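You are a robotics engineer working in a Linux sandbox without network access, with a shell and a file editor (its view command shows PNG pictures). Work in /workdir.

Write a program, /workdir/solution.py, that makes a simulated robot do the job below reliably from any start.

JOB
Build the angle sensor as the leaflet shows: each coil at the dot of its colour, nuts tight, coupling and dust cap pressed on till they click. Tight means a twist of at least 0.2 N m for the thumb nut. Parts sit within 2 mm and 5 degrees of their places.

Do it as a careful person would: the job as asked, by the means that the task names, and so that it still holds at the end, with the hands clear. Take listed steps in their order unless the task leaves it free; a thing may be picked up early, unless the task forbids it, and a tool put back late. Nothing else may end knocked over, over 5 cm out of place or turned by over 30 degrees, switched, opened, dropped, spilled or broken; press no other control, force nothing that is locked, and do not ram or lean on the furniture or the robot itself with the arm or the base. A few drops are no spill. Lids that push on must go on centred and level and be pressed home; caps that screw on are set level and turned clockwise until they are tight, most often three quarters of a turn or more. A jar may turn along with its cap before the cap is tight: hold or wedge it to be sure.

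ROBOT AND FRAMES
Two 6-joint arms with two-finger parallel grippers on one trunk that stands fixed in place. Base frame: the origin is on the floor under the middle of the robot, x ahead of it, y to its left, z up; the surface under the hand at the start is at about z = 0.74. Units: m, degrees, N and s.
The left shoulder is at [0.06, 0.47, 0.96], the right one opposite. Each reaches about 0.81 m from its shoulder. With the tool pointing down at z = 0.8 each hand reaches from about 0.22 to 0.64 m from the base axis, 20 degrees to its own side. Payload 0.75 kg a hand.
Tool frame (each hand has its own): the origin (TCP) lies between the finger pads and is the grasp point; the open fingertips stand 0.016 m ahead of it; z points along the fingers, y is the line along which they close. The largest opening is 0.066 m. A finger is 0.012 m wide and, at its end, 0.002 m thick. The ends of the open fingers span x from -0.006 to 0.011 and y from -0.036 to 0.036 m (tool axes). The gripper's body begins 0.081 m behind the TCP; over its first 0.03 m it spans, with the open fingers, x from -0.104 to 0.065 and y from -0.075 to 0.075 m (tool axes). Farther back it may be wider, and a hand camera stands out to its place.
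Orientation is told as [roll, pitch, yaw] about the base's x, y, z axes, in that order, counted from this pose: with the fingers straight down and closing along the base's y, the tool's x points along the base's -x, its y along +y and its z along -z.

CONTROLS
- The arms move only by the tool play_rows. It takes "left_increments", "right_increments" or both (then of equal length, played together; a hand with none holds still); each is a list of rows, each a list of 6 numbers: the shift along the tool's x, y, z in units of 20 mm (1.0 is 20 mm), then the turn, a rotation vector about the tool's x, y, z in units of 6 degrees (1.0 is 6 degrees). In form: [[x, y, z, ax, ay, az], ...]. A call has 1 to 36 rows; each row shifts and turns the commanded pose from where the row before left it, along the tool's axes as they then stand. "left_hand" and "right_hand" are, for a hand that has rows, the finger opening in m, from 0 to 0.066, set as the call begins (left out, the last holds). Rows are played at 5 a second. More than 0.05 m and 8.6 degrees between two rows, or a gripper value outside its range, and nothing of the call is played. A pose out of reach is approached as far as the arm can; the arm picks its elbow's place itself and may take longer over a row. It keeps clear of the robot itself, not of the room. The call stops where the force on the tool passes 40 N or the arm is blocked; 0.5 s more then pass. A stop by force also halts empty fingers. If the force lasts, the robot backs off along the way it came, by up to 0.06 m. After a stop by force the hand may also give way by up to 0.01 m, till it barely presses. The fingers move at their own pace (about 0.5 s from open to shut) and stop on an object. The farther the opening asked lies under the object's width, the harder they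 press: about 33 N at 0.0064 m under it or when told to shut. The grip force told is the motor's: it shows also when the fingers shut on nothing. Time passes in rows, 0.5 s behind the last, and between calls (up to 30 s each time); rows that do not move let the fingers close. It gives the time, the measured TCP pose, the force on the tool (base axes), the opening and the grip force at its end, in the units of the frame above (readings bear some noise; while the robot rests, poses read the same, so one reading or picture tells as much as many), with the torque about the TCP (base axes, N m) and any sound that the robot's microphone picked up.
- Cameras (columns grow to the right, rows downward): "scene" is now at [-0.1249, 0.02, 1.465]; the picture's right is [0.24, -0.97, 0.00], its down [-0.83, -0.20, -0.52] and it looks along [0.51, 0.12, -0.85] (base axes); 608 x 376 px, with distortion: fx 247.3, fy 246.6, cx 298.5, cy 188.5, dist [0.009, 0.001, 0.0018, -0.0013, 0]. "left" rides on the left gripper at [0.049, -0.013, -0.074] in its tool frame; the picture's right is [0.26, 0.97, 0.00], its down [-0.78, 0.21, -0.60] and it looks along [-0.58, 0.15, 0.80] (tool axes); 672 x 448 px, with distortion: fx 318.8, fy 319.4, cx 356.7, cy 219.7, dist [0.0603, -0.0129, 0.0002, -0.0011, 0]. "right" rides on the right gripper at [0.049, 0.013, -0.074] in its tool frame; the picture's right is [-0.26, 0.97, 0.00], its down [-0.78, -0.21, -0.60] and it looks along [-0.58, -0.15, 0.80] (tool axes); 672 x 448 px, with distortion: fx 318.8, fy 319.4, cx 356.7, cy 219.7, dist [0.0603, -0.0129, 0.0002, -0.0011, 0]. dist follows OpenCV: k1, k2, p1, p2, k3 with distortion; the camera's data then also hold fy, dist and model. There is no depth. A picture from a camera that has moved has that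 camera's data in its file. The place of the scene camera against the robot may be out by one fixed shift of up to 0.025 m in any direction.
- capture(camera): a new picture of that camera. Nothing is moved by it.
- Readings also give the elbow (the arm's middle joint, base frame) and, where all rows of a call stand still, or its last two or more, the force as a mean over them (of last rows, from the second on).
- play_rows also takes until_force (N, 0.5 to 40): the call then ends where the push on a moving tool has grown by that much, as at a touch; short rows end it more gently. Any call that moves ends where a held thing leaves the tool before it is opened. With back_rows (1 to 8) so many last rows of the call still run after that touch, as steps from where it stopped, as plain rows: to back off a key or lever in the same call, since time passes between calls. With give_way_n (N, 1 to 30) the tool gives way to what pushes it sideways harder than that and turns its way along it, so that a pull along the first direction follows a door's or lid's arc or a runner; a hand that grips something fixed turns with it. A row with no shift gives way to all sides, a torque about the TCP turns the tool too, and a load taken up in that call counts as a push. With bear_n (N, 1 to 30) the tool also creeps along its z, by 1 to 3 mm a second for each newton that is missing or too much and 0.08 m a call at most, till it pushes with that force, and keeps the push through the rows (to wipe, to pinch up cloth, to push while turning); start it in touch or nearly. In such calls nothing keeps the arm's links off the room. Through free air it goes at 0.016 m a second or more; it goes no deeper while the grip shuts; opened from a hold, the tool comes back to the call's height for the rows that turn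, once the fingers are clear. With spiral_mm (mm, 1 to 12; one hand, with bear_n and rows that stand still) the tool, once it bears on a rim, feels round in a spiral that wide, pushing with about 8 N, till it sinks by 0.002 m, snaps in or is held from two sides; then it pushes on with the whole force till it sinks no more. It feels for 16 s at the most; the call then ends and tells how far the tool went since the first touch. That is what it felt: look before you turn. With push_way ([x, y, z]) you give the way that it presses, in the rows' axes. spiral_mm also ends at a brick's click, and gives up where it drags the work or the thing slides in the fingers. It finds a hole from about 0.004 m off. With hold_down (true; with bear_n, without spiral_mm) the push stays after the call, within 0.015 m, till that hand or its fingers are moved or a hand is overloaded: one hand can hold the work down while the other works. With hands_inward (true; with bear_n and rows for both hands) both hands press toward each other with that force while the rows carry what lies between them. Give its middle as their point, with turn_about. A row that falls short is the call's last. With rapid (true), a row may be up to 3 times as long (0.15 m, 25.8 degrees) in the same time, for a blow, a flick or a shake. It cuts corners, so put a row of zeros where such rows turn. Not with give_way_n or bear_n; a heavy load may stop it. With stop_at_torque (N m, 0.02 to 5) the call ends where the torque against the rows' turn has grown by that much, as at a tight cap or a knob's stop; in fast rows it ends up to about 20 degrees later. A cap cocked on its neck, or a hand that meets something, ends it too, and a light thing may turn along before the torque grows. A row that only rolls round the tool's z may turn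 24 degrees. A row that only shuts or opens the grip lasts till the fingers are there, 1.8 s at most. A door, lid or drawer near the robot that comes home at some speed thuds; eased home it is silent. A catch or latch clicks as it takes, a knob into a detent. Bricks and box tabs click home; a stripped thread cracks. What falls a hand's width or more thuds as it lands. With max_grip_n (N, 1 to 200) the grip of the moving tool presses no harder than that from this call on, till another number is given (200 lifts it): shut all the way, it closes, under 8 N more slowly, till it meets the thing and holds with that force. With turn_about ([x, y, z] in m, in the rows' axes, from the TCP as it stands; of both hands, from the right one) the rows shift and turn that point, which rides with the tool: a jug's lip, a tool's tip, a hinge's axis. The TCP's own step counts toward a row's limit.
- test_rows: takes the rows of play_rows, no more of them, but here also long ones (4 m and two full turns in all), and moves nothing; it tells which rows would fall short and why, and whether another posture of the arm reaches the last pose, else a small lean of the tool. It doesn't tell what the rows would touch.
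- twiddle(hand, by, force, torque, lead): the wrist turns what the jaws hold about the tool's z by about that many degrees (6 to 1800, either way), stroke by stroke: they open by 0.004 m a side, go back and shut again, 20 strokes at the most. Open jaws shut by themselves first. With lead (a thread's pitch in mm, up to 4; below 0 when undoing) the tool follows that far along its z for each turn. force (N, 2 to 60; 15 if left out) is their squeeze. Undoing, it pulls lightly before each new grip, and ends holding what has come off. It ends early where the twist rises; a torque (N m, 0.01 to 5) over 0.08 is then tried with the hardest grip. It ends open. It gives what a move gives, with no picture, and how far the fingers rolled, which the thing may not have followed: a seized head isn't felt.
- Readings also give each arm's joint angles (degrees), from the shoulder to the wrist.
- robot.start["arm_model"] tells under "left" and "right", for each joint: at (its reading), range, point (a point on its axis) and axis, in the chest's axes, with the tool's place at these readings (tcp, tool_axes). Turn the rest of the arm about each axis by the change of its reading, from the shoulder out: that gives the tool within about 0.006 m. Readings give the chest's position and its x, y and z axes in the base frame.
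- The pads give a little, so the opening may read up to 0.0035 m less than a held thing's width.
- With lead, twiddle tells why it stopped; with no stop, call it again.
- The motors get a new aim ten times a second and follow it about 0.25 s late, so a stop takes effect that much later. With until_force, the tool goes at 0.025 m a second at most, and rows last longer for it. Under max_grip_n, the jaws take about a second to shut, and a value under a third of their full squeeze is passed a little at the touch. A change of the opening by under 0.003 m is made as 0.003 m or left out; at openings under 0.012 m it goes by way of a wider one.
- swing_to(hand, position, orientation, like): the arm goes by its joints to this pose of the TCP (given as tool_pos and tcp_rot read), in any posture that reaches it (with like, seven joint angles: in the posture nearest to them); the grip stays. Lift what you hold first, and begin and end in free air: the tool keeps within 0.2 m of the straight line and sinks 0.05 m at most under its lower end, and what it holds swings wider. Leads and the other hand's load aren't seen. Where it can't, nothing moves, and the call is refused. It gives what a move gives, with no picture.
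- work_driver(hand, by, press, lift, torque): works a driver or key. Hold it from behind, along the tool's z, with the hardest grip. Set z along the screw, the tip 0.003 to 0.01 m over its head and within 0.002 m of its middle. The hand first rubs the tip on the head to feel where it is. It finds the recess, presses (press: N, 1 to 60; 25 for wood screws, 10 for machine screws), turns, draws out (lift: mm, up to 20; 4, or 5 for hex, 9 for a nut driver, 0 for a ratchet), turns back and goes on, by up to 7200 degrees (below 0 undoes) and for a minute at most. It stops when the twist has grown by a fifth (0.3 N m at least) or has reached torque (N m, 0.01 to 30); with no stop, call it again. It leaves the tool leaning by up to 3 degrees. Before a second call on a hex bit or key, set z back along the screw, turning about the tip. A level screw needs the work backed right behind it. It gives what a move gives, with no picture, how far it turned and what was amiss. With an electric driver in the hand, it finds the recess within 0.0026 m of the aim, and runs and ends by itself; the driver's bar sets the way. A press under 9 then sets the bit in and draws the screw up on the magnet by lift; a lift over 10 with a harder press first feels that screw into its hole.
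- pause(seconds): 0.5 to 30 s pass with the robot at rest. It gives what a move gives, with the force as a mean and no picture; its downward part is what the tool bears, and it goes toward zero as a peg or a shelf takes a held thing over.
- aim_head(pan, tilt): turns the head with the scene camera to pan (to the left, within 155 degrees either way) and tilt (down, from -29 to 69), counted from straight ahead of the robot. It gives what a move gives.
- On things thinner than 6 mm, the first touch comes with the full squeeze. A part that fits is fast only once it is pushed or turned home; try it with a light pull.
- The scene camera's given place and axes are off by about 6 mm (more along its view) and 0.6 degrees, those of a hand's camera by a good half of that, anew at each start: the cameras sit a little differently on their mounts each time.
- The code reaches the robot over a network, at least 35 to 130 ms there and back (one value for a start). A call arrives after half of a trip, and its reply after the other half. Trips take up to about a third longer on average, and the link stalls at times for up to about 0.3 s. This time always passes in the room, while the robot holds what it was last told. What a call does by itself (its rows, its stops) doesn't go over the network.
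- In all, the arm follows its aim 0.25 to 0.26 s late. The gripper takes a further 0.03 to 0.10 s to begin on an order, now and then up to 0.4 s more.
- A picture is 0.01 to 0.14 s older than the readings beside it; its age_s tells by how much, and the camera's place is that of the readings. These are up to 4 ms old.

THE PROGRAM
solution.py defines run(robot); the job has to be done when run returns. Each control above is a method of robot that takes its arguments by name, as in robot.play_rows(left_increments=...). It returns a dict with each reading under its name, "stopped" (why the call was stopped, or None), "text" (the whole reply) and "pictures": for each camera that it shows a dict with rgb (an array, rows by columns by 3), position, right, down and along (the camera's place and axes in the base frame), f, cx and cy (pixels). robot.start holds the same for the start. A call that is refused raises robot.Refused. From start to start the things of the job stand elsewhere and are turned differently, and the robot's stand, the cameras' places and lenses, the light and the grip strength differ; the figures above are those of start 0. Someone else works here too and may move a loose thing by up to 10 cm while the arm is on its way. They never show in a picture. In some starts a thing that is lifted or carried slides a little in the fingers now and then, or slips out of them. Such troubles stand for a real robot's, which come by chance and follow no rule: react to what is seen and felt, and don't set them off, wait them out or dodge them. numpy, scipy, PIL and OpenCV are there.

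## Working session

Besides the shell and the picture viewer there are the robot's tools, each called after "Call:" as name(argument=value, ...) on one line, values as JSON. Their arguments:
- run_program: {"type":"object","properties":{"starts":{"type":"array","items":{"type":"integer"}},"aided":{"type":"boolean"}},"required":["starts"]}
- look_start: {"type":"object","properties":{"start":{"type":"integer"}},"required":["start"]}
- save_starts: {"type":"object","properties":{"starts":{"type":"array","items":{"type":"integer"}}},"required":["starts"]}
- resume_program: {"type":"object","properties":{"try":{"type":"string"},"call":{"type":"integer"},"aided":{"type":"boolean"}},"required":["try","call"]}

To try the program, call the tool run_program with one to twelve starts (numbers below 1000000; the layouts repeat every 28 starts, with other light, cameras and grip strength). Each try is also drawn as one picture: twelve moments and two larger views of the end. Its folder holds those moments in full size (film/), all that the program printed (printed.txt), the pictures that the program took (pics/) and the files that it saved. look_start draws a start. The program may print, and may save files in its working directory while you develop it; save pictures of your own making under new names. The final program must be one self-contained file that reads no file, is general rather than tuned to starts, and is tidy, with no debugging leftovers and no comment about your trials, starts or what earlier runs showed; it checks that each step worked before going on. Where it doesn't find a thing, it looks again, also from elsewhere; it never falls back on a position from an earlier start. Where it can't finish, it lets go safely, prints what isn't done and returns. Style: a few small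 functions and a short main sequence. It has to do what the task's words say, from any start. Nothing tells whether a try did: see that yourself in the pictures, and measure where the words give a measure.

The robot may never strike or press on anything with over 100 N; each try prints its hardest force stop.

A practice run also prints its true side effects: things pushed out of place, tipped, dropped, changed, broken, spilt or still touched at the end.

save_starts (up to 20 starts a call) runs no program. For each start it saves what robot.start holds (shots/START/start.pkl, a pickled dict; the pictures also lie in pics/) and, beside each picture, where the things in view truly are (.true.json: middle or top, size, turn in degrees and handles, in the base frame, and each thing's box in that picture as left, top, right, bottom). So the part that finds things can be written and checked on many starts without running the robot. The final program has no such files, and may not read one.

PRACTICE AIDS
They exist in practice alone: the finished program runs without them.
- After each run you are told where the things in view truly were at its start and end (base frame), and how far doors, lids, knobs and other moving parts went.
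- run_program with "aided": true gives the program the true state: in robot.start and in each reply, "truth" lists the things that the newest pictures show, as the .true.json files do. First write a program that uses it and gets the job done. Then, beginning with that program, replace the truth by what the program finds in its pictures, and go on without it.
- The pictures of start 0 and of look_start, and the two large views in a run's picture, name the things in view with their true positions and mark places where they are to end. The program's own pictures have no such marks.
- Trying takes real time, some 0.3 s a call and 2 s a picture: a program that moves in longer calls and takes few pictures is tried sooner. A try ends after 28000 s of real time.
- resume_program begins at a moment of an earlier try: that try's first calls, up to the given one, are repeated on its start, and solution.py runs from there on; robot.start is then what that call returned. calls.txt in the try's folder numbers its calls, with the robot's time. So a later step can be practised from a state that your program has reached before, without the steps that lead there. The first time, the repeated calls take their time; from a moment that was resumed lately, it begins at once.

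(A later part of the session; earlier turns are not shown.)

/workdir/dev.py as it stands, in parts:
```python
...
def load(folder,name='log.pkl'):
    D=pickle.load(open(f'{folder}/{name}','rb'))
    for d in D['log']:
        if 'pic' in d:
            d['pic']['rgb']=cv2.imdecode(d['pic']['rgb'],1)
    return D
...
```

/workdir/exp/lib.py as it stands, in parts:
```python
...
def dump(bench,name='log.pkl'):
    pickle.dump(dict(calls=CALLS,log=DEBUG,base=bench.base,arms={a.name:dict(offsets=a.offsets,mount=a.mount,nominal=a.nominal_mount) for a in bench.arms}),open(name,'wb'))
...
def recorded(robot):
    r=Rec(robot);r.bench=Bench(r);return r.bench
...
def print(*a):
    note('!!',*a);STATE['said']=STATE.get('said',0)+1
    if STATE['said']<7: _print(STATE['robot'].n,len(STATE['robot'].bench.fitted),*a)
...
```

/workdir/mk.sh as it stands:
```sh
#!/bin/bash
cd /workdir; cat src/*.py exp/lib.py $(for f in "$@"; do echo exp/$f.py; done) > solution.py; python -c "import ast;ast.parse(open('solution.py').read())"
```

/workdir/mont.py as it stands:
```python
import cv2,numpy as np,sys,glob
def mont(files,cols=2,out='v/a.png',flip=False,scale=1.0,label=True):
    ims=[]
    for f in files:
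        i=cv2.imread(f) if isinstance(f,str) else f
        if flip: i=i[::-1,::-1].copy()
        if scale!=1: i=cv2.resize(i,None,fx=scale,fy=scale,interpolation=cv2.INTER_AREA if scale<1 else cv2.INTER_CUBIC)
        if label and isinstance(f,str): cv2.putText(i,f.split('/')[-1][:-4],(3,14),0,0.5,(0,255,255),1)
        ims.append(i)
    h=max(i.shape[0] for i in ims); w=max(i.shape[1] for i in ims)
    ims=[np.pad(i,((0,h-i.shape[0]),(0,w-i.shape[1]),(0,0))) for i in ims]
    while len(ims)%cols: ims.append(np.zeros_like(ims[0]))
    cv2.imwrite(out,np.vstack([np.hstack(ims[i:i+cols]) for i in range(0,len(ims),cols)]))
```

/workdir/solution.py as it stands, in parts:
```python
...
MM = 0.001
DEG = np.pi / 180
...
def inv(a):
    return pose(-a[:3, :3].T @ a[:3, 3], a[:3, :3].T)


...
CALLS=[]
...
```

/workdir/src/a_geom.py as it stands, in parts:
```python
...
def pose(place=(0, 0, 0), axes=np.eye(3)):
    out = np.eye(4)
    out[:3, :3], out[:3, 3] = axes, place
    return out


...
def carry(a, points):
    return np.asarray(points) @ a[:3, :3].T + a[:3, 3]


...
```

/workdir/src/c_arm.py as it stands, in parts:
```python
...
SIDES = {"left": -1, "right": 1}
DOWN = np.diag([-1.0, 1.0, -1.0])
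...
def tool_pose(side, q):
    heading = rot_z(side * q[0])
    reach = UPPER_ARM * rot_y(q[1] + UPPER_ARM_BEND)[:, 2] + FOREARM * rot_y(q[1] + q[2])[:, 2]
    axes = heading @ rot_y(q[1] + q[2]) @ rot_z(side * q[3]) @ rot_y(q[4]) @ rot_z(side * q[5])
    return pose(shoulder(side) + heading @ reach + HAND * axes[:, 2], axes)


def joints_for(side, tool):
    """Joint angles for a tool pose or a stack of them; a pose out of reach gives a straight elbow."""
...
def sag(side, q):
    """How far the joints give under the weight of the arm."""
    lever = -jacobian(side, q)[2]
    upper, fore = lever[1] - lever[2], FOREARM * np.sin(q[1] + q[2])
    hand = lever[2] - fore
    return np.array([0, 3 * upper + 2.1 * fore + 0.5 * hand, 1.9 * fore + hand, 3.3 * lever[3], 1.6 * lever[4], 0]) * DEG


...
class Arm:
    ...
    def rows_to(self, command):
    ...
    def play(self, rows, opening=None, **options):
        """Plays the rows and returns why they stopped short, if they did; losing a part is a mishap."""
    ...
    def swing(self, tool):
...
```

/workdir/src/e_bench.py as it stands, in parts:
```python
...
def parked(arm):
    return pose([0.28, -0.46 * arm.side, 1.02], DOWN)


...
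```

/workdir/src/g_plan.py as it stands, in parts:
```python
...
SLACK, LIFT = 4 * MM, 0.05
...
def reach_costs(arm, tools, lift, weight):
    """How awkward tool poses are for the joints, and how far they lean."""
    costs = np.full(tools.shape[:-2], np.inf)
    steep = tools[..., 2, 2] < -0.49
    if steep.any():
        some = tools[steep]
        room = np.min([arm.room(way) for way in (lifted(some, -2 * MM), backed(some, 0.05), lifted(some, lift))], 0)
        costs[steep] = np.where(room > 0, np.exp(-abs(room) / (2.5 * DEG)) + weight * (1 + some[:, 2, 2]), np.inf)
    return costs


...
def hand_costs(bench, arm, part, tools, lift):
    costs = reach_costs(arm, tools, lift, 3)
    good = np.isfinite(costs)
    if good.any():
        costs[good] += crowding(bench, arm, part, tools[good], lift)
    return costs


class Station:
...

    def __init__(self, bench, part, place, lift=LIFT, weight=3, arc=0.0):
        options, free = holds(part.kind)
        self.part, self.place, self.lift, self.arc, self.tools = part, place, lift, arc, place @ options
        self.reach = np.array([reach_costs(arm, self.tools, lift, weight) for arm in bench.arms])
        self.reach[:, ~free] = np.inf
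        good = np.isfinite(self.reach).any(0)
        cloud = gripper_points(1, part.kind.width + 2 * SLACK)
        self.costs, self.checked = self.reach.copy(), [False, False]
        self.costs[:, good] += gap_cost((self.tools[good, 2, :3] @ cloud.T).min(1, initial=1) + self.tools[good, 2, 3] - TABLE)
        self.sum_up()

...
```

```bash
cd /workdir && python - <<'E'
s=open('src/g_plan.py').read()
s=s.replace('''        costs[steep] = np.where(room > 0, np.exp(-abs(room) / (2.5 * DEG)) + weight * (1 + some[:, 2, 2]), np.inf)''','''        lean = 1 + some[:, 2, 2]
        costs[steep] = np.where(room > 0, np.exp(-abs(room) / (2.5 * DEG)) + weight * lean * (1 + 3 * lean), np.inf)''')
s=s.replace("reach_costs(arm, tools, lift, 3)","reach_costs(arm, tools, lift, 2)").replace("lift=LIFT, weight=3,","lift=LIFT, weight=2,")
open('src/g_plan.py','w').write(s)
E
./mk.sh full; cat > nt.sh <<'E'
#!/bin/bash
# nt.sh run from to
awk -v a=${2:-0} -v b=${3:-99999} '$1>=a && $1<=b' /workdir/runs/$1/notes.txt | cut -c1-${W:-170}
E
chmod +x nt.sh
```

```text
(no output)
```

Call:
run_program(starts=[0,6,22], aided=true)

```text
start 0: the program ran to its end; ended at 1336 s after 797 calls; force stops 0; side effects: none; picture: runs/036_start0/film.png
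truly, at the start (base frame, m): coil middle [0.328, 0.26, 0.759], turned 67.0 degrees; coil middle [0.262, 0.366, 0.753], turned -124.0 degrees; coil middle [0.266, 0.177, 0.759], turned -90.0 degrees; coil middle [0.418, 0.148, 0.753], turned 80.0 degrees; coil middle [0.247, 0.225, 0.753], turned 107.0 degrees; coil middle [0.317, 0.411, 0.753], turned -1.0 degrees; ball bearing middle [0.517, -0.137, 0.745], turned -89.0 degrees; ball bearing middle [0.573, -0.11, 0.745], turned 113.0 degrees; magnet shaft middle [0.578, 0.025, 0.779], turned -77.0 degrees; spacer middle [0.544, 0.114, 0.759], turned -112.0 degrees; spacer middle [0.472, -0.169, 0.759], turned 136.0 degrees; spacer middle [0.612, 0.326, 0.759], turned 155.0 degrees; round circuit board middle [0.302, -0.296, 0.763], turned -155.0 degrees; end plate middle [0.491, -0.318, 0.751], turned 96.0 degrees; thumb nut middle [0.273, 0.082, 0.747], turned -62.0 degrees; thumb nut middle [0.241, 0.006, 0.747], turned -85.0 degrees
truly, at the end (base frame, m): ball bearing middle [0.412, -0.005, 0.828], turned 153.0 degrees; magnet shaft middle [0.413, -0.004, 0.807], turned -52.0 degrees; spacer middle [0.383, 0.048, 0.788], turned 133.0 degrees; round circuit board middle [0.412, -0.004, 0.818], turned -87.0 degrees; end plate middle [0.412, -0.004, 0.817], turned -87.0 degrees; thumb nut middle [0.472, -0.003, 0.829], turned -106.0 degrees; thumb nut middle [0.241, 0.006, 0.747], turned -85.0 degrees; thumb nut middle [0.248, -0.043, 0.747], turned -32.0 degrees; shaft coupling middle [0.232, -0.124, 0.748], turned 1.0 degrees; dust cap middle [0.289, -0.145, 0.747], turned -79.0 degrees
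230 5 Trying again: something is in the way of the fingers
261 5 The yellow coil is not in its seat yet.
686 14 Trying again: the part slipped out of the fingers
710 14 Trying again: the part slipped out of the fingers
727 14 Trying again: something is in the way of the fingers
741 14 Trying again: the part slipped out of the fingers
FAILED 14 thumb nut
fitted 14 cpu 104

start 6: the program ran to its end; ended at 2214 s after 1275 calls; force stops 0; side effects: none; picture: runs/036_start6/film.png
truly, at the start (base frame, m): coil middle [0.528, 0.26, 0.753], turned 57.0 degrees; coil middle [0.462, 0.484, 0.753], turned 149.0 degrees; coil middle [0.409, 0.299, 0.759], turned -87.0 degrees; coil middle [0.43, 0.231, 0.752], turned 0.0 degrees; coil middle [0.38, 0.381, 0.759], turned 11.0 degrees; coil middle [0.431, 0.388, 0.759], turned -30.0 degrees; ball bearing middle [0.337, 0.156, 0.745], turned 87.0 degrees; ball bearing middle [0.395, 0.021, 0.745], turned 114.0 degrees; magnet shaft middle [0.569, 0.277, 0.759], turned -172.0 degrees; spacer middle [0.375, 0.503, 0.759], turned -112.0 degrees; spacer middle [0.525, 0.429, 0.759], turned -147.0 degrees; spacer middle [0.411, 0.19, 0.759], turned -159.0 degrees; round circuit board middle [0.38, -0.185, 0.763], turned -88.0 degrees; end plate middle [0.616, -0.218, 0.751], turned 7.0 degrees; thumb nut middle [0.323, 0.237, 0.747], turned -53.0 degrees; thumb nut middle [0.417, -0.045, 0.747], turned -65.0 degrees
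truly, at the end (base frame, m): ball bearing middle [0.337, 0.156, 0.745], turned 87.0 degrees; magnet shaft middle [0.52, 0.1, 0.8], turned -120.0 degrees; round circuit board middle [0.519, 0.1, 0.811], turned -90.0 degrees; end plate middle [0.52, 0.1, 0.811], turned -90.0 degrees; thumb nut middle [0.323, 0.237, 0.747], turned -53.0 degrees; thumb nut middle [0.417, -0.045, 0.747], turned -65.0 degrees; thumb nut middle [0.362, 0.09, 0.747], turned -152.0 degrees; shaft coupling middle [0.335, -0.004, 0.748], turned 176.0 degrees; dust cap middle [0.557, -0.042, 0.747], turned -57.0 degrees
88 0 Trying again: something is in the way of the fingers
97 0 Trying again: something is in the way of the fingers
105 0 Trying again: something is in the way of the fingers
204 3 Trying again: the part slipped out of the fingers
327 7 Trying again: something is in the way of the fingers
380 7 Trying again: the part slipped out of the fingers
FAILED 12 end plate
fitted 12 cpu 112

start 22: the program ran to its end; ended at 1920 s after 1173 calls; force stops 1, the hardest at 40 N; side effects: none; picture: runs/036_start22/film.png
truly, at the start (base frame, m): coil middle [0.383, 0.386, 0.759], turned -83.0 degrees; coil middle [0.434, 0.533, 0.753], turned -75.0 degrees; coil middle [0.34, 0.288, 0.759], turned -90.0 degrees; coil middle [0.435, 0.309, 0.756], turned -74.0 degrees; coil middle [0.384, 0.322, 0.759], turned 27.0 degrees; coil middle [0.407, 0.458, 0.752], turned 174.0 degrees; ball bearing middle [0.631, 0.461, 0.745], turned -32.0 degrees; ball bearing middle [0.458, -0.291, 0.745], turned -98.0 degrees; magnet shaft middle [0.51, 0.27, 0.779], turned 10.0 degrees; spacer middle [0.345, 0.188, 0.759], turned 93.0 degrees; spacer middle [0.597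, 0.118, 0.759], turned -95.0 degrees; spacer middle [0.48, -0.077, 0.759], turned -56.0 degrees; round circuit board middle [0.367, -0.236, 0.764], turned 4.0 degrees; end plate middle [0.646, -0.191, 0.751], turned -170.0 degrees; thumb nut middle [0.396, 0.247, 0.747], turned -71.0 degrees; thumb nut middle [0.298, 0.073, 0.747], turned 122.0 degrees
truly, at the end (base frame, m): ball bearing middle [0.47, 0.1, 0.821], turned -164.0 degrees; spacer middle [0.44, 0.048, 0.779], turned -97.0 degrees; round circuit board middle [0.471, 0.1, 0.811], turned -90.0 degrees; end plate middle [0.47, 0.1, 0.811], turned -90.0 degrees; thumb nut middle [0.53, 0.1, 0.818], turned 130.0 degrees; thumb nut middle [0.473, 0.73, 0.748], turned -91.0 degrees; thumb nut middle [0.298, -0.043, 0.753], turned -74.0 degrees; shaft coupling middle [0.292, 0.017, 0.748], turned -57.0 degrees; dust cap middle [0.531, -0.032, 0.747], turned -71.0 degrees
472 13 Trying again: something is in the way of the fingers
788 14 The thumb nut is not in its seat yet.
817 14 Trying again: the nut came off its rod
847 14 Trying again: the thumb nut sits too far askew in the fingers
849 14 Trying again: the part slipped out of the fingers
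901 14 Trying again: the nut came off its rod
FAILED 14 thumb nut
fitted 14 cpu 111
```

```bash
cd /workdir && ./nt.sh 036_start0 80 300 | grep -v found | grep -v "sensor" | head -130
```

```text
88 ===== 0 bearing t 142 cpu 28
88 route bearing 1 right 0.58 0.0 0.16 0.41647676
90 loose 0.72 0 [0.0,0.1,0.6,-0.2,2.2,0.1]
96 gripped 30.1 [-0.0,1.4,-0.9]
98 held 0.68 162 [-0.7,0.2,0.3,-1.2,-2.0,-0.1]
101 held 0.69 162 [-0.1,0.1,0.3,0.0,-0.2,-0.0]
105 rim 5.61
106  peck 0 [0.6,0.3] -0.0 dz -1.5
113 press 4 [-1.2,-1.6,5.0] 
114 press 8 [-0.5,-0.8,3.3] 
115 press 12 [-0.6,-1.0,0.5] 
116 press 16 [-0.3,-0.9,0.3] 
117 press 20 [-0.3,-0.8,0.2] 
121 SEATED? 0.71 165 [0.4,0.2,-0.2,0.0,-0.2,0.0] free 0.76 165 [0.2,0.1,-1.5,-0.1,-0.8,0.0] true None None
121 ===== 1 blue coil t 200 cpu 31
121 route blue coil 1 left 0.1 5.0 0.01 0.092256255
124 loose 0.75 0 [-1.6,-0.3,0.0,-0.4,2.7,-0.3]
127 gripped 22.7 [1.1,-0.3,0.2]
129 held 0.69 101 [0.1,-0.1,-0.3,-0.5,-1.7,0.0]
132 held 0.69 103 [-0.2,0.1,0.6,-0.0,-0.2,-0.0]
136  peck 0 [-0.7,0.4] -0.0 dz -7.4
137 lower [0.1,-0.1,4.0]
138 lower [0.3,-0.3,-0.6]
139 held 0.67 83 [-0.4,0.1,0.1,-0.4,-0.8,0.0]
144 SEATED? 0.68 113 [0.0,-0.2,-0.1,0.0,0.3,0.0] free 0.73 112 [0.4,-0.8,-0.9,-0.4,0.8,132.2] true None None
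144 ===== 2 yellow coil t 242 cpu 33
144 route yellow coil 1 left 0.76 20.0 0.14 0.62349963
146 loose 0.76 0 [-0.1,0.3,-0.6,-0.7,1.6,0.2]
150 gripped 22.4 [-0.2,0.3,-0.7]
152 held 0.69 103 [0.0,-0.4,-0.1,1.1,-0.0,-0.7]
155 held 0.56 103 [0.1,0.1,0.3,-0.0,1.0,0.0]
157  peck 0 [0.1,0.9] -0.0 dz -5.4
158 lower [0.1,-0.3,5.7]
159 lower [0.2,-0.0,-0.3]
160 held 0.62 81 [0.1,0.2,0.1,-0.4,0.6,0.3]
165 SEATED? 0.73 119 [-0.1,0.1,-0.1,0.2,-0.1,-0.0] free 0.73 119 [0.1,0.2,-0.3,0.4,-0.1,0.0] true None None
165 ===== 3 red coil t 275 cpu 35
165 route red coil 1 left 0.02 0.0 0.0 0.010219962
167 loose 0.05 0 [0.1,-1.8,-0.4,0.9,1.3,-0.0]
173 route red coil 1 left 0.02 0.0 0.01 0.010219962
175 loose 0.75 0 [-0.2,0.5,-0.7,-1.0,0.5,-0.1]
181 gripped 22.9 [-0.5,-0.9,-0.9]
183 held 0.67 102 [0.1,-0.2,-0.4,-0.0,-1.2,-0.0]
186 held 0.64 104 [-0.2,0.1,1.0,0.2,0.5,-0.0]
189  peck 0 [0.3,0.1] 0.0 dz -5.0
190 lower [0.3,-0.8,6.1]
191 lower [0.6,-0.2,-0.3]
192 held 0.56 82 [0.1,0.2,0.1,-0.5,0.3,-0.0]
197 SEATED? 0.64 107 [-0.1,-0.2,-0.1,0.1,0.2,0.0] free 0.68 110 [-0.5,-0.1,-0.7,0.6,1.6,0.1] true None None
197 ===== 4 red coil t 330 cpu 42
197 route red coil 1 left 0.76 20.0 0.13 0.63116527
199 loose 0.72 0 [0.8,0.5,-1.2,-0.5,-1.9,-0.2]
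203 gripped 22.7 [1.6,0.0,1.5]
205 held 0.65 110 [-0.7,-0.1,0.9,-0.1,2.0,0.1]
208 held 0.67 110 [0.0,0.2,-0.2,-0.0,-0.4,0.0]
212  peck 0 [-0.8,1.2] 0.0 dz -1.2
213  peck 1 [-1.7,0.2] 0.0 dz -1.4
214  peck 2 [0.2,-0.2] -0.0 dz -2.5
215 lower [0.2,-0.8,7.6]
216 lower [0.3,-1.0,1.8]
217 lower [0.2,-0.6,0.1]
218 held 0.61 110 [0.3,-0.1,-0.4,0.3,0.4,-0.2]
223 SEATED? 0.63 118 [0.2,-0.0,-0.1,0.1,-0.1,0.0] free 0.68 119 [0.2,-0.1,-0.7,1.3,1.1,-123.8] true None None
223 ===== 5 yellow coil t 371 cpu 43
223 route yellow coil 1 left 0.02 0.0 0.01 0.015190462
225 loose 0.77 0 [-0.1,0.4,-0.4,0.8,0.4,-0.1]
230 !! Trying again: something is in the way of the fingers
232 route yellow coil 1 left 0.02 0.0 0.01 0.015190462
234 loose 0.79 0 [-0.0,-0.2,0.3,-0.2,0.1,0.0]
239 gripped 22.9 [-0.1,0.2,-0.3]
241 held 0.67 104 [0.2,-0.2,-0.6,-0.7,-0.9,-0.0]
244 held 0.73 103 [-0.2,0.2,0.5,-0.0,-0.3,0.0]
248  peck 0 [1.5,0.7] -0.0 dz -0.7
249  peck 1 [0.7,0.4] 0.0 dz -1.5
250  peck 2 [0.4,0.2] 0.0 dz -1.9
251  peck 3 [0.4,0.3] 0.0 dz -2.5
252  peck 4 [0.0,0.2] 0.0 dz -2.6
253 lower [-0.0,0.2,8.6]
254 lower [0.4,-0.1,1.9]
255 lower [-0.1,0.2,0.8]
256 held 0.71 104 [0.0,-0.1,0.2,0.2,0.4,0.0]
261 SEATED? 0.71 105 [-0.1,-0.2,-0.2,-0.0,0.2,-0.0] free 0.8 105 [-0.5,0.4,-1.8,0.1,1.3,0.0] true None None
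261 !! The yellow coil is not in its seat yet.
261 route yellow coil 1 left 0.21 0.0 0.03 0.17378633
263 loose 0.73 0 [-0.1,-0.6,0.7,0.2,0.1,0.1]
266 gripped 23.1 [-0.3,-0.7,-0.5]
268 held 0.73 107 [0.9,0.4,-0.5,-1.9,-0.4,-0.0]
271 held 0.74 107 [0.1,-0.2,-0.5,0.4,-0.2,0.0]
273  peck 0 [0.3,0.0] -0.0 dz -6.1
274 lower [-0.2,-0.3,5.5]
275 lower [0.4,-0.6,0.5]
276 held 0.71 84 [0.1,0.0,0.2,0.2,0.5,0.0]
281 SEATED? 0.78 105 [-0.0,-0.0,-0.3,0.2,0.1,-0.0] free 0.85 105 [-0.4,0.4,-1.3,0.6,1.3,0.0] true None None
281 ===== 6 blue coil t 469 cpu 51
281 route blue coil 1 left 0.06 5.0 0.01 0.04710881
283 loose 0.75 0 [-0.1,0.6,-0.8,0.6,-0.4,0.0]
286 gripped 22.9 [-0.3,-0.2,-0.7]
288 held 0.69 103 [-0.5,0.0,-0.2,-0.7,-1.7,0.1]
291 held 0.68 104 [0.1,0.0,0.7,0.1,1.7,-0.0]
295  peck 0 [-0.2,-0.1] -0.0 dz -3.7
296 lower [0.1,-0.2,5.7]
297 lower [-0.1,-0.3,-0.4]
298 held 0.59 83 [0.0,0.0,-0.1,-0.1,-0.2,0.0]
```

```bash
cd /workdir && ./nt.sh 036_start0 300 800 | grep -v found | grep -v "sensor" | grep -v "lower\|gripped\|route\|loose" | awk '$1>=420' | head -150
```

```text
422  peck 0 [1.6,2.0] -0.3 dz -0.4
423  peck 1 [0.8,0.9] -0.2 dz -2.6
427 held 0.62 133 [0.4,-0.0,-2.3,-0.9,2.4,-0.3]
432 SEATED? 0.64 194 [-0.2,-0.5,-0.4,0.1,-0.4,0.1] free 0.64 194 [-0.3,-0.5,-0.6,-0.0,-0.2,0.1] true None None
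432 ===== 12 end plate t 692 cpu 63
434 lean 0.42 96 [0.2,0.2,0.0,-0.6,0.2,-0.0]
446 held 0.62 258 [-0.1,0.3,-0.3,-0.1,0.3,0.3]
449 held 0.64 258 [-0.0,0.0,0.0,0.1,0.1,-0.1]
455 held 0.63 258 [-0.0,0.0,-0.0,0.0,0.0,-0.0]
459  peck 0 [1.5,-0.7] 0.1 dz 0.7
460  peck 1 [-1.2,0.6] -0.1 dz -5.1
462 held 0.61 222 [0.0,-0.2,-0.2,0.1,0.1,-0.3]
467 SEATED? 0.67 289 [-0.2,0.0,-0.4,-0.2,0.0,0.1] free 0.67 290 [-0.1,0.1,-0.5,-0.1,0.0,0.1] true None None
467 ===== 13 bearing t 744 cpu 65
469 lean 0.6 87 [-0.3,0.2,0.2,-0.3,0.4,0.0]
477 held 0.61 165 [-0.9,0.1,0.9,-0.3,-2.0,0.1]
480 held 0.58 165 [0.2,-0.1,-0.5,0.5,0.8,-0.2]
483  peck 0 [-2.5,-1.0] -0.0 dz -6.3
485 held 0.63 165 [-0.0,-0.2,0.3,0.8,0.1,-0.4]
486 shoulder 5 [-0.1,-0.4,12.3]
487 shoulder 5 [0.2,-0.7,12.2]
488 shoulder 8 [0.4,-0.6,12.0]
489 shoulder 8 [0.2,-1.1,11.7]
490 shoulder 12 [0.4,-0.0,11.4]
491 shoulder 12 [0.6,0.0,11.0]
492 shoulder 16 [0.6,0.2,10.6]
493 shoulder 16 [-0.4,-1.2,10.6]
494 shoulder 20 [0.3,0.1,10.1]
495 shoulder 20 [-0.1,-0.5,9.8]
496 shoulder 25 [0.3,-0.2,9.2]
504 press 4 [2.7,2.3,10.1] 
505 press 8 [1.7,0.6,9.8] 
506 press 12 [1.8,0.4,9.5] 
507 press 16 [1.5,0.5,9.2] 
508 press 20 [0.8,-0.5,7.4] 
509 press 24 [1.9,0.8,6.8] 
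510 press 28 [0.8,-0.7,-0.4] 
511 press 28 [1.0,-0.5,-0.6] 
515 SEATED? 0.65 173 [-0.5,-0.5,-0.3,-0.1,-0.0,-0.0] free 0.7 169 [-0.2,0.3,-1.9,1.9,0.7,-0.0] true None None
515 ===== 14 thumb nut t 820 cpu 68
535 held 0.69 65 [-0.2,-0.1,0.2,-0.1,0.7,0.1]
535 arc 100.0
538 held 0.71 66 [0.2,0.0,-0.1,0.1,0.3,-0.1]
540  peck 0 [0.8,0.7] 0.0 dz -0.4
541  peck 0 [0.8,0.8] 0.0 dz -0.4
542  peck 0 [0.8,0.7] 0.0 dz -0.4
543  peck 0 [0.5,0.0] 0.0 dz -0.4
544  stroke 99 [0.7,1.0,4.7] tq 0.1 [-8.2,8.5,4.5] 
545 pull 0.1
553  stroke 100 [1.0,2.1,2.5] tq 0.1 [-13.4,11.1,0.6] 
560  stroke 100 [1.4,4.5,-1.6] tq 0.12 [-13.0,11.8,0.6] 
566  stroke 100 [1.3,1.9,1.5] tq 0.15 [-13.6,12.8,0.9] 
573  stroke 99 [1.4,1.2,3.1] tq 0.09 [-11.6,11.3,0.0] 
580  stroke 99 [0.7,2.9,-1.2] tq 0.11 [-10.4,9.7,-0.3] 
587  stroke 100 [1.2,-0.2,7.8] tq 0.08 [-12.1,11.7,4.4] 
593  stroke 100 [1.7,2.7,2.2] tq 0.11 [-12.0,12.9,2.4] 
599  stroke 100 [1.5,2.0,2.1] tq 0.09 [-12.8,12.7,1.6] 
604  stroke 100 [1.6,2.2,2.9] tq 0.15 [-12.2,11.6,2.7] 
611  stroke 99 [1.2,1.9,1.9] tq 0.13 [-12.6,11.1,0.4] 
618  stroke 99 [1.0,2.2,0.2] tq 0.15 [-11.4,10.4,0.0] 
625  stroke 99 [1.2,1.6,2.4] tq 0.12 [-11.2,11.6,1.4] 
631  stroke 100 [1.2,1.2,1.7] tq 0.1 [-12.9,11.0,0.3] 
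638  stroke 100 [1.1,2.6,-4.0] tq 0.11 [-12.9,13.0,-0.4] 
644  stroke 100 [1.2,2.4,-0.1] tq 0.13 [-13.3,12.4,0.8] 
651  stroke 100 [1.3,-0.2,4.5] tq 0.05 [-9.1,8.7,4.5] 
658  stroke 99 [1.3,2.9,-0.5] tq 0.12 [-11.6,10.9,0.6] 
665  stroke 99 [1.0,0.1,2.2] tq 0.1 [-12.5,11.3,2.1] 
672  stroke 100 [1.0,3.4,-3.9] tq 0.14 [-11.3,10.4,-0.1] 
679  stroke 99 [0.6,0.7,-1.1] tq 0.48 [-12.7,10.6,-0.7] 
686 STOP stopped in row 8 (left hand): the held thing left the tool; the commanded pose is now the measured one
686 !! Trying again: the part slipped out of the fingers
709 held 0.59 67 [-1.1,0.3,2.2,-1.9,-6.7,0.8]
709 arc 48.0
710 STOP stopped in row 5 (left hand): the held thing left the tool; the commanded pose is now the measured one
710 !! Trying again: the part slipped out of the fingers
727 !! Trying again: something is in the way of the fingers
740 held 0.73 63 [-2.1,0.6,2.4,-0.9,-7.9,0.6]
740 arc 52.0
741 STOP stopped in row 7 (right hand): the held thing left the tool; the commanded pose is now the measured one
741 !! Trying again: the part slipped out of the fingers
758 held 0.66 68 [-2.4,0.1,3.4,0.5,-9.0,-0.2]
758 !! Trying again: the thumb nut sits too far askew in the fingers
760 STOP stopped in row 4 (right hand): the held thing left the tool; the commanded pose is now the measured one
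760 !! Trying again: the part slipped out of the fingers
778 held 0.58 66 [-0.4,0.6,2.4,-1.0,-1.6,0.6]
778 arc 96.0
779 STOP stopped in row 15 (right hand): the held thing left the tool; the commanded pose is now the measured one
779 !! Trying again: the part slipped out of the fingers
796 !! Trying again: something is in the way of the fingers
```

```bash
cd /workdir && cat > t43.py <<'E'
from dev import *
D=load('runs/'+sys.argv[1]);h=sys.argv[2];a=D['arms'][h];side=SIDES[h];pt=np.array([.004,0,.0128])
for c in D['calls']:
    if int(sys.argv[3])<=c['n']<=int(sys.argv[4]) and h+'_tool_pos' in c['reply']:
        r=c['reply'];R=pose(r[h+'_tool_pos'],Rotation.from_euler('xyz',r[h+'_tcp_rot'],degrees=True).as_matrix()@DOWN);q=joints_for(side,R);T=inv(D['base'])@tool_pose(side,q+a['offsets'])
        print(c['n'],c['name'][:4],(carry(T,pt)/MM).round(1),'q',(q/DEG).round(1),'w%.1f'%(r[h+'_width']/MM),np.round(r[h+'_ft_force']),r[h+'_wrist_torque'][2],{k:v for k,v in c['args'].items()} or '',(r['stopped'] or '')[:40])
E
python t43.py 036_start0 left 553 593
```

```text
553 play [60.2  0.3 63.7] q [ 42.8  59.   38.5  18.2  70.8 -60.1] w24.4 [-13.  11.   1.] 0.1 {'stop_at_torque': 0.3} 
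554 play [60.3  0.2 63.6] q [ 42.8  59.1  38.3  18.3  70.9 -60.2] w24.4 [ 8. -6.  1.] -0.14  
555 play [61.2 -1.1 63.8] q [ 42.8  59.2  38.3  18.4  70.5 -60.2] w34.3 [ 6. -6. -0.] -0.07 {'left_hand': 0.034} 
556 play [62.7 -0.1 73.7] q [ 53.5  59.4  35.9 -17.9  73.   58.5] w34.3 [-5.  7. -1.] 0.05  
557 play [62.7 -0.3 61.9] q [ 53.5  60.5  35.9 -18.   72.3  58.2] w34.3 [ 1. -2.  3.] 0.1  
558 play [58.5  1.8 59.3] q [ 53.8  59.8  37.7 -18.3  71.9  58.8] w34.3 [ 11. -16.  -1.] 0.0  
559 play [57.   0.4 60.4] q [ 53.9  59.8  37.5 -18.2  72.1  58.8] w24.9 [-2.  5. -0.] -0.01 {'left_hand': 0.0} 
560 play [60.5  2.6 59.6] q [ 42.8  59.4  38.3  17.4  71.1 -60. ] w24.9 [-13.  12.   1.] 0.12 {'stop_at_torque': 0.3} 
561 play [60.4  2.7 59.6] q [ 42.8  59.4  38.2  17.4  71.2 -60. ] w24.9 [-10.  10.   0.] 0.04  
562 play [60.2  2.2 61.5] q [ 42.8  59.4  37.9  17.6  71.5 -60. ] w33.9 [-6.  6. -1.] 0.0 {'left_hand': 0.034} 
563 play [59.  -1.1 72.4] q [ 53.9  59.3  36.3 -18.2  73.1  58.7] w33.9 [-2.  2. -1.] 0.07  
564 play [60.5 -0.8 66.3] q [ 53.7  59.3  37.4 -18.1  71.6  58.6] w33.9 [ 1. -0.  2.] 0.09  
565 play [60.2  0.2 63.1] q [ 53.6  59.4  37.8 -18.1  71.4  58.4] w24.4 [  6. -10.   7.] 0.04 {'left_hand': 0.0} 
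566 play [60.4  0.1 62.7] q [ 42.8  59.4  37.9  18.1  71.1 -60.3] w24.2 [-14.  13.   1.] 0.15 {'stop_at_torque': 0.3} 
567 play [60.3  0.2 62.8] q [ 42.8  59.7  37.2  18.1  71.8 -60.4] w24.2 [-13.  12.  -2.] 0.11  
568 play [60.8 -0.2 62.9] q [ 42.8  59.8  37.1  18.   71.7 -60.3] w34.3 [-1.  2.  1.] -0.05 {'left_hand': 0.034} 
569 play [62.5  0.9 65. ] q [ 53.5  60.2  35.9 -18.1  72.8  58.3] w34.3 [  9. -12.  -1.] 0.14  
570 play [61.1  1.8 64.8] q [ 53.5  60.2  35.9 -18.1  73.2  58.3] w34.3 [-3.  5. -1.] -0.06  
571 play [60.5 -1.5 64.5] q [ 53.8  60.1  36.3 -18.2  72.3  58.9] w34.3 [ 7. -8. -1.] -0.06  
572 play [60.8 -0.1 64.7] q [ 53.7  60.   36.4 -18.4  72.5  58.8] w24.6 [  9. -12.   1.] 0.13 {'left_hand': 0.0} 
573 play [60.5 -0.6 64.3] q [ 43.   58.9  38.5  17.8  70.6 -59.7] w24.6 [-12.  11.   0.] 0.09 {'stop_at_torque': 0.3} 
574 play [60.4 -0.6 64.3] q [ 42.9  59.1  38.2  17.8  70.8 -59.8] w24.6 [-2.  2.  0.] -0.01  
575 play [60.4 -0.6 64.3] q [ 42.9  59.1  38.2  17.8  70.8 -59.8] w34.8 [-4.  5. -0.] -0.08 {'left_hand': 0.034} 
576 play [60.2 -0.8 68.6] q [ 53.7  59.3  37.  -18.2  72.1  58.8] w34.8 [-2.  1. -0.] 0.09  
577 play [61.1 -0.9 62.7] q [ 53.7  60.9  35.  -18.1  73.2  58.2] w34.8 [-10.  13.   0.] 0.04  
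578 play [60.6  0.3 60.3] q [ 53.6  60.3  36.5 -18.1  72.2  58.3] w34.8 [ 11. -15.  -2.] -0.05  
579 play [60.2  0.6 59.9] q [ 53.6  60.   37.1 -18.1  71.8  58.5] w24.9 [0. 0. 0.] -0.08 {'left_hand': 0.0} 
580 play [59.9  1.1 60. ] q [ 42.9  58.9  39.4  17.9  70.1 -59.6] w24.9 [-10.  10.  -0.] 0.11 {'stop_at_torque': 0.3} 
581 play [60.2  1.  59.6] q [ 42.8  58.6  40.1  18.   69.3 -59.6] w24.9 [ 13. -12.   1.] -0.14  
582 play [60.1  0.5 59.6] q [ 42.8  58.6  40.2  18.2  69.1 -59.7] w33.9 [ 2. -1.  0.] 0.03 {'left_hand': 0.034} 
583 play [60.2  1.8 71.4] q [ 53.6  58.5  38.1 -18.3  72.   59.1] w33.9 [-7.  8. -2.] 0.02  
584 play [61.1 -0.1 63.4] q [ 53.6  59.9  36.7 -18.1  72.   58.9] w33.9 [-8. 11.  1.] 0.07  
585 play [61.  -1.3 66.6] q [ 53.6  60.3  35.4 -17.9  73.   57.9] w33.9 [-8. 10. -1.] 0.03  
586 play [62.3 -0.  69.3] q [ 53.5  60.2  35.  -17.9  73.5  57.7] w24.2 [ 1. -2.  4.] 0.09 {'left_hand': 0.0} 
587 play [60.3 -1.9 69. ] q [ 42.9  58.5  38.5  18.2  70.7 -59.8] w24.2 [-12.  12.   4.] 0.08 {'stop_at_torque': 0.3} 
588 play [60.3 -1.9 69. ] q [ 42.9  58.5  38.5  18.2  70.7 -59.8] w24.2 [ 8. -6.  4.] -0.16  
589 play [59.9 -2.1 69.1] q [ 43.   58.3  38.9  18.2  70.3 -59.7] w34.1 [-2.  2. -1.] 0.05 {'left_hand': 0.034} 
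590 play [60.8 -1.6 65.4] q [ 53.8  60.   36.3 -18.4  72.2  58.9] w34.1 [  7. -10.  -1.] 0.09  
591 play [60.3 -0.1 64.2] q [ 53.7  59.9  36.7 -18.2  72.3  58.6] w34.1 [ 2. -3. -2.] 0.03  
592 play [59.5  0.6 64. ] q [ 53.7  60.   36.4 -18.   72.8  58.4] w24.6 [-1.  0. -0.] 0.04 {'left_hand': 0.0} 
593 play [60.8  1.  63.4] q [ 42.7  58.7  39.1  18.2  70.3 -60.1] w24.6 [-12.  13.   2.] 0.11 {'stop_at_torque': 0.3} 
```

```bash
cd /workdir && cat > exp/e18.py <<'E'
def run(robot):
    bench=recorded(robot);out=[]
    for arm in bench.arms:
        arm.swing(parked(arm))
        for qd in ([0,48,38,10,75,20],[0,25,75,10,75,20],[0,-5,115,10,65,20]):
            q0=np.array(qd)*DEG;c=tool_pose(arm.side,q0)
            arm.play(arm.rows_to(c));rec=[]
            amp=np.array([.6,1.6,1.6,.4,.5,.6])*DEG
            for s in list(np.arange(0,1.01,.125))+list(np.arange(.875,-1.01,-.125))+list(np.arange(-.875,1.01,.125)):
                arm.play(arm.rows_to(tool_pose(arm.side,q0+s*amp)));r=CALLS[-1]['reply']
                rec.append((joints_for(arm.side,arm.command),joints_for(arm.side,arm.reading),np.delete(r[arm.name+'_joint angles'],2)*DEG))
            out.append((arm.name,q0,np.array(rec)))
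    pickle.dump(out,open('fr.pkl','wb'))
E
./mk.sh e18
```

```text
(no output)
```

Call:
run_program(starts=[0,6,22])

```text
start 0: the program ran to its end; ended at 204 s after 254 calls; force stops 0; side effects: none; picture: runs/037_start0/film.png
truly, at the start (base frame, m): coil middle [0.328, 0.26, 0.759], turned 67.0 degrees; coil middle [0.262, 0.366, 0.753], turned -124.0 degrees; coil middle [0.266, 0.177, 0.759], turned -90.0 degrees; coil middle [0.418, 0.148, 0.753], turned 80.0 degrees; coil middle [0.247, 0.225, 0.753], turned 107.0 degrees; coil middle [0.317, 0.411, 0.753], turned -1.0 degrees; ball bearing middle [0.517, -0.137, 0.745], turned -89.0 degrees; ball bearing middle [0.573, -0.11, 0.745], turned 113.0 degrees; magnet shaft middle [0.578, 0.025, 0.779], turned -77.0 degrees; spacer middle [0.544, 0.114, 0.759], turned -112.0 degrees; spacer middle [0.472, -0.169, 0.759], turned 136.0 degrees; spacer middle [0.612, 0.326, 0.759], turned 155.0 degrees; round circuit board middle [0.302, -0.296, 0.763], turned -155.0 degrees; end plate middle [0.491, -0.318, 0.751], turned 96.0 degrees; thumb nut middle [0.273, 0.082, 0.747], turned -62.0 degrees; thumb nut middle [0.241, 0.006, 0.747], turned -85.0 degrees
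truly, at the end (base frame, m): coil middle [0.328, 0.26, 0.759], turned 67.0 degrees; coil middle [0.262, 0.366, 0.753], turned -124.0 degrees; coil middle [0.266, 0.177, 0.759], turned -90.0 degrees; coil middle [0.418, 0.148, 0.753], turned 80.0 degrees; coil middle [0.247, 0.225, 0.753], turned 107.0 degrees; coil middle [0.317, 0.411, 0.753], turned -1.0 degrees; ball bearing middle [0.517, -0.137, 0.745], turned -89.0 degrees; ball bearing middle [0.573, -0.11, 0.745], turned 113.0 degrees; magnet shaft middle [0.578, 0.025, 0.779], turned -77.0 degrees; spacer middle [0.544, 0.114, 0.759], turned -112.0 degrees; spacer middle [0.472, -0.169, 0.759], turned 136.0 degrees; spacer middle [0.612, 0.326, 0.759], turned 155.0 degrees; round circuit board middle [0.302, -0.296, 0.763], turned -155.0 degrees; end plate middle [0.491, -0.318, 0.751], turned 96.0 degrees; thumb nut middle [0.273, 0.082, 0.747], turned -62.0 degrees; thumb nut middle [0.241, 0.006, 0.747], turned -85.0 degrees

start 6: the program ran to its end; ended at 203 s after 254 calls; force stops 0; side effects: none; picture: runs/037_start6/film.png
truly, at the start (base frame, m): coil middle [0.528, 0.26, 0.753], turned 57.0 degrees; coil middle [0.462, 0.484, 0.753], turned 149.0 degrees; coil middle [0.409, 0.299, 0.759], turned -87.0 degrees; coil middle [0.43, 0.231, 0.752], turned 0.0 degrees; coil middle [0.38, 0.381, 0.759], turned 11.0 degrees; coil middle [0.431, 0.388, 0.759], turned -30.0 degrees; ball bearing middle [0.337, 0.156, 0.745], turned 87.0 degrees; ball bearing middle [0.395, 0.021, 0.745], turned 114.0 degrees; magnet shaft middle [0.569, 0.277, 0.759], turned -172.0 degrees; spacer middle [0.375, 0.503, 0.759], turned -112.0 degrees; spacer middle [0.525, 0.429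, 0.759], turned -147.0 degrees; spacer middle [0.411, 0.19, 0.759], turned -159.0 degrees; round circuit board middle [0.38, -0.185, 0.763], turned -88.0 degrees; end plate middle [0.616, -0.218, 0.751], turned 7.0 degrees; thumb nut middle [0.323, 0.237, 0.747], turned -53.0 degrees; thumb nut middle [0.417, -0.045, 0.747], turned -65.0 degrees
truly, at the end (base frame, m): coil middle [0.528, 0.26, 0.753], turned 57.0 degrees; coil middle [0.462, 0.484, 0.753], turned 149.0 degrees; coil middle [0.409, 0.299, 0.759], turned -87.0 degrees; coil middle [0.43, 0.231, 0.752], turned 0.0 degrees; coil middle [0.38, 0.381, 0.759], turned 11.0 degrees; coil middle [0.431, 0.388, 0.759], turned -30.0 degrees; ball bearing middle [0.337, 0.156, 0.745], turned 87.0 degrees; ball bearing middle [0.395, 0.021, 0.745], turned 114.0 degrees; magnet shaft middle [0.569, 0.277, 0.759], turned -172.0 degrees; spacer middle [0.375, 0.503, 0.759], turned -112.0 degrees; spacer middle [0.525, 0.429, 0.759], turned -147.0 degrees; spacer middle [0.411, 0.19, 0.759], turned -159.0 degrees; round circuit board middle [0.38, -0.185, 0.763], turned -88.0 degrees; end plate middle [0.616, -0.218, 0.751], turned 7.0 degrees; thumb nut middle [0.323, 0.237, 0.747], turned -53.0 degrees; thumb nut middle [0.417, -0.045, 0.747], turned -65.0 degrees

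start 22: the program ran to its end; ended at 222 s after 254 calls; force stops 0; side effects: none; picture: runs/037_start22/film.png
truly, at the start (base frame, m): coil middle [0.383, 0.386, 0.759], turned -83.0 degrees; coil middle [0.434, 0.533, 0.753], turned -75.0 degrees; coil middle [0.34, 0.288, 0.759], turned -90.0 degrees; coil middle [0.435, 0.309, 0.756], turned -74.0 degrees; coil middle [0.384, 0.322, 0.759], turned 27.0 degrees; coil middle [0.407, 0.458, 0.752], turned 174.0 degrees; ball bearing middle [0.631, 0.461, 0.745], turned -32.0 degrees; ball bearing middle [0.458, -0.291, 0.745], turned -98.0 degrees; magnet shaft middle [0.51, 0.27, 0.779], turned 10.0 degrees; spacer middle [0.345, 0.188, 0.759], turned 93.0 degrees; spacer middle [0.597, 0.118, 0.759], turned -95.0 degrees; spacer middle [0.48, -0.077, 0.759], turned -56.0 degrees; round circuit board middle [0.367, -0.236, 0.764], turned 4.0 degrees; end plate middle [0.646, -0.191, 0.751], turned -170.0 degrees; thumb nut middle [0.396, 0.247, 0.747], turned -71.0 degrees; thumb nut middle [0.298, 0.073, 0.747], turned 122.0 degrees
truly, at the end (base frame, m): coil middle [0.383, 0.386, 0.759], turned -83.0 degrees; coil middle [0.434, 0.533, 0.753], turned -75.0 degrees; coil middle [0.34, 0.288, 0.759], turned -90.0 degrees; coil middle [0.435, 0.309, 0.756], turned -74.0 degrees; coil middle [0.384, 0.322, 0.759], turned 27.0 degrees; coil middle [0.407, 0.458, 0.752], turned 174.0 degrees; ball bearing middle [0.631, 0.461, 0.745], turned -32.0 degrees; ball bearing middle [0.458, -0.291, 0.745], turned -98.0 degrees; magnet shaft middle [0.51, 0.27, 0.779], turned 10.0 degrees; spacer middle [0.345, 0.188, 0.759], turned 93.0 degrees; spacer middle [0.597, 0.118, 0.759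], turned -95.0 degrees; spacer middle [0.48, -0.077, 0.759], turned -56.0 degrees; round circuit board middle [0.367, -0.236, 0.764], turned 4.0 degrees; end plate middle [0.646, -0.191, 0.751], turned -170.0 degrees; thumb nut middle [0.396, 0.247, 0.747], turned -71.0 degrees; thumb nut middle [0.298, 0.073, 0.747], turned 122.0 degrees
```

```bash
cd /workdir && cat > t44.py <<'E'
from dev import *
rows=[]
for n in (0,6,22):
    for name,q0,rec in pickle.load(open(f'runs/037_start{n}/fr.pkl','rb')):
        side=SIDES[name];c,q,j=rec.transpose(1,0,2);s=sag(side,q0);ims=[]
        e=(c-j+s)/DEG
        up=e[-3:].mean(0);dn=e[22:25].mean(0)
        print(n,name,int(q0[2]/DEG+.5),'f',((up-dn)/2).round(2),'bias',(-(up+dn)/2).round(2))
        if n!=22 and name=='left':
          for k in range(6):
            im=np.full((200,200,3),255,np.uint8);a=np.array([.6,1.6,1.6,.4,.5,.6])[k]*1.2
            for y,col in ((j,(0,0,255)),(q,(255,0,0))):
                P=np.c_[(c[:,k]-q0[k])/DEG/a*100+100,100-(y[:,k]-s[k]-q0[k])/DEG/a*100].astype(np.int32);cv2.polylines(im,[P],False,col,1)
                for p in P: cv2.circle(im,tuple(map(int,p)),1,col,-1)
            cv2.line(im,(0,200),(200,0),(200,200,200));ims.append(im)
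          rows+=ims
mont(rows,6)
E
python t44.py
```

```text
0 left 38 f [ 0.27  1.06 -0.26 -0.01  0.35  0.16] bias [-0.05 -0.02 -0.13  0.14  0.02 -0.2 ]
0 left 75 f [0.18 0.81 0.27 0.04 0.12 0.13] bias [-0.01  0.01 -0.09  0.04  0.14 -0.1 ]
0 left 115 f [0.21 0.45 0.35 0.08 0.03 0.04] bias [-0.07  0.08 -0.07  0.05  0.1  -0.07]
0 right 38 f [ 0.25  1.   -0.11  0.04  0.23  0.35] bias [-0.02  0.11 -0.08  0.02  0.13 -0.01]
0 right 75 f [0.29 0.76 0.28 0.01 0.22 0.29] bias [-0.01  0.05 -0.1  -0.02  0.04 -0.05]
0 right 115 f [ 0.18  0.38  0.52 -0.04  0.15  0.23] bias [ 0.08  0.07 -0.06  0.02  0.05 -0.11]
6 left 38 f [ 0.2   0.84 -0.09  0.07  0.38  0.06] bias [-0.05  0.1  -0.38  0.09  0.31 -0.03]
6 left 75 f [0.16 0.7  0.31 0.01 0.08 0.08] bias [-0.   -0.07  0.16  0.14 -0.05 -0.15]
6 left 115 f [ 0.09  0.55  0.35 -0.02  0.19  0.08] bias [ 0.03  0.06 -0.1  -0.04  0.06 -0.05]
6 right 38 f [ 0.25  0.88 -0.12  0.07  0.14  0.14] bias [ 0.04 -0.27  0.36 -0.01 -0.21 -0.05]
6 right 75 f [ 0.25  0.65  0.47 -0.03 -0.08  0.24] bias [-0.01 -0.02 -0.12  0.11  0.17  0.01]
6 right 115 f [ 0.24  0.53  0.36 -0.02  0.17  0.17] bias [-0.   -0.   -0.01  0.02  0.1  -0.1 ]
22 left 38 f [ 0.27  0.91 -0.15  0.01  0.2   0.35] bias [-0.05  0.03 -0.06  0.16  0.09 -0.26]
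22 left 75 f [0.18 0.67 0.38 0.06 0.15 0.14] bias [-0.01 -0.04  0.12  0.07 -0.02 -0.22]
22 left 115 f [0.15 0.51 0.34 0.07 0.12 0.07] bias [ 0.01 -0.09 -0.02  0.04  0.09 -0.  ]
22 right 38 f [ 0.24  0.96 -0.01  0.19  0.24  0.14] bias [-0.01  0.08 -0.29  0.08  0.11 -0.03]
22 right 75 f [0.3  0.78 0.41 0.08 0.08 0.24] bias [ 0.01  0.08 -0.07  0.06  0.14 -0.06]
22 right 115 f [ 0.24  0.55  0.42 -0.02  0.17  0.14] bias [ 0.12 -0.01 -0.08  0.05  0.12  0.1 ]
```

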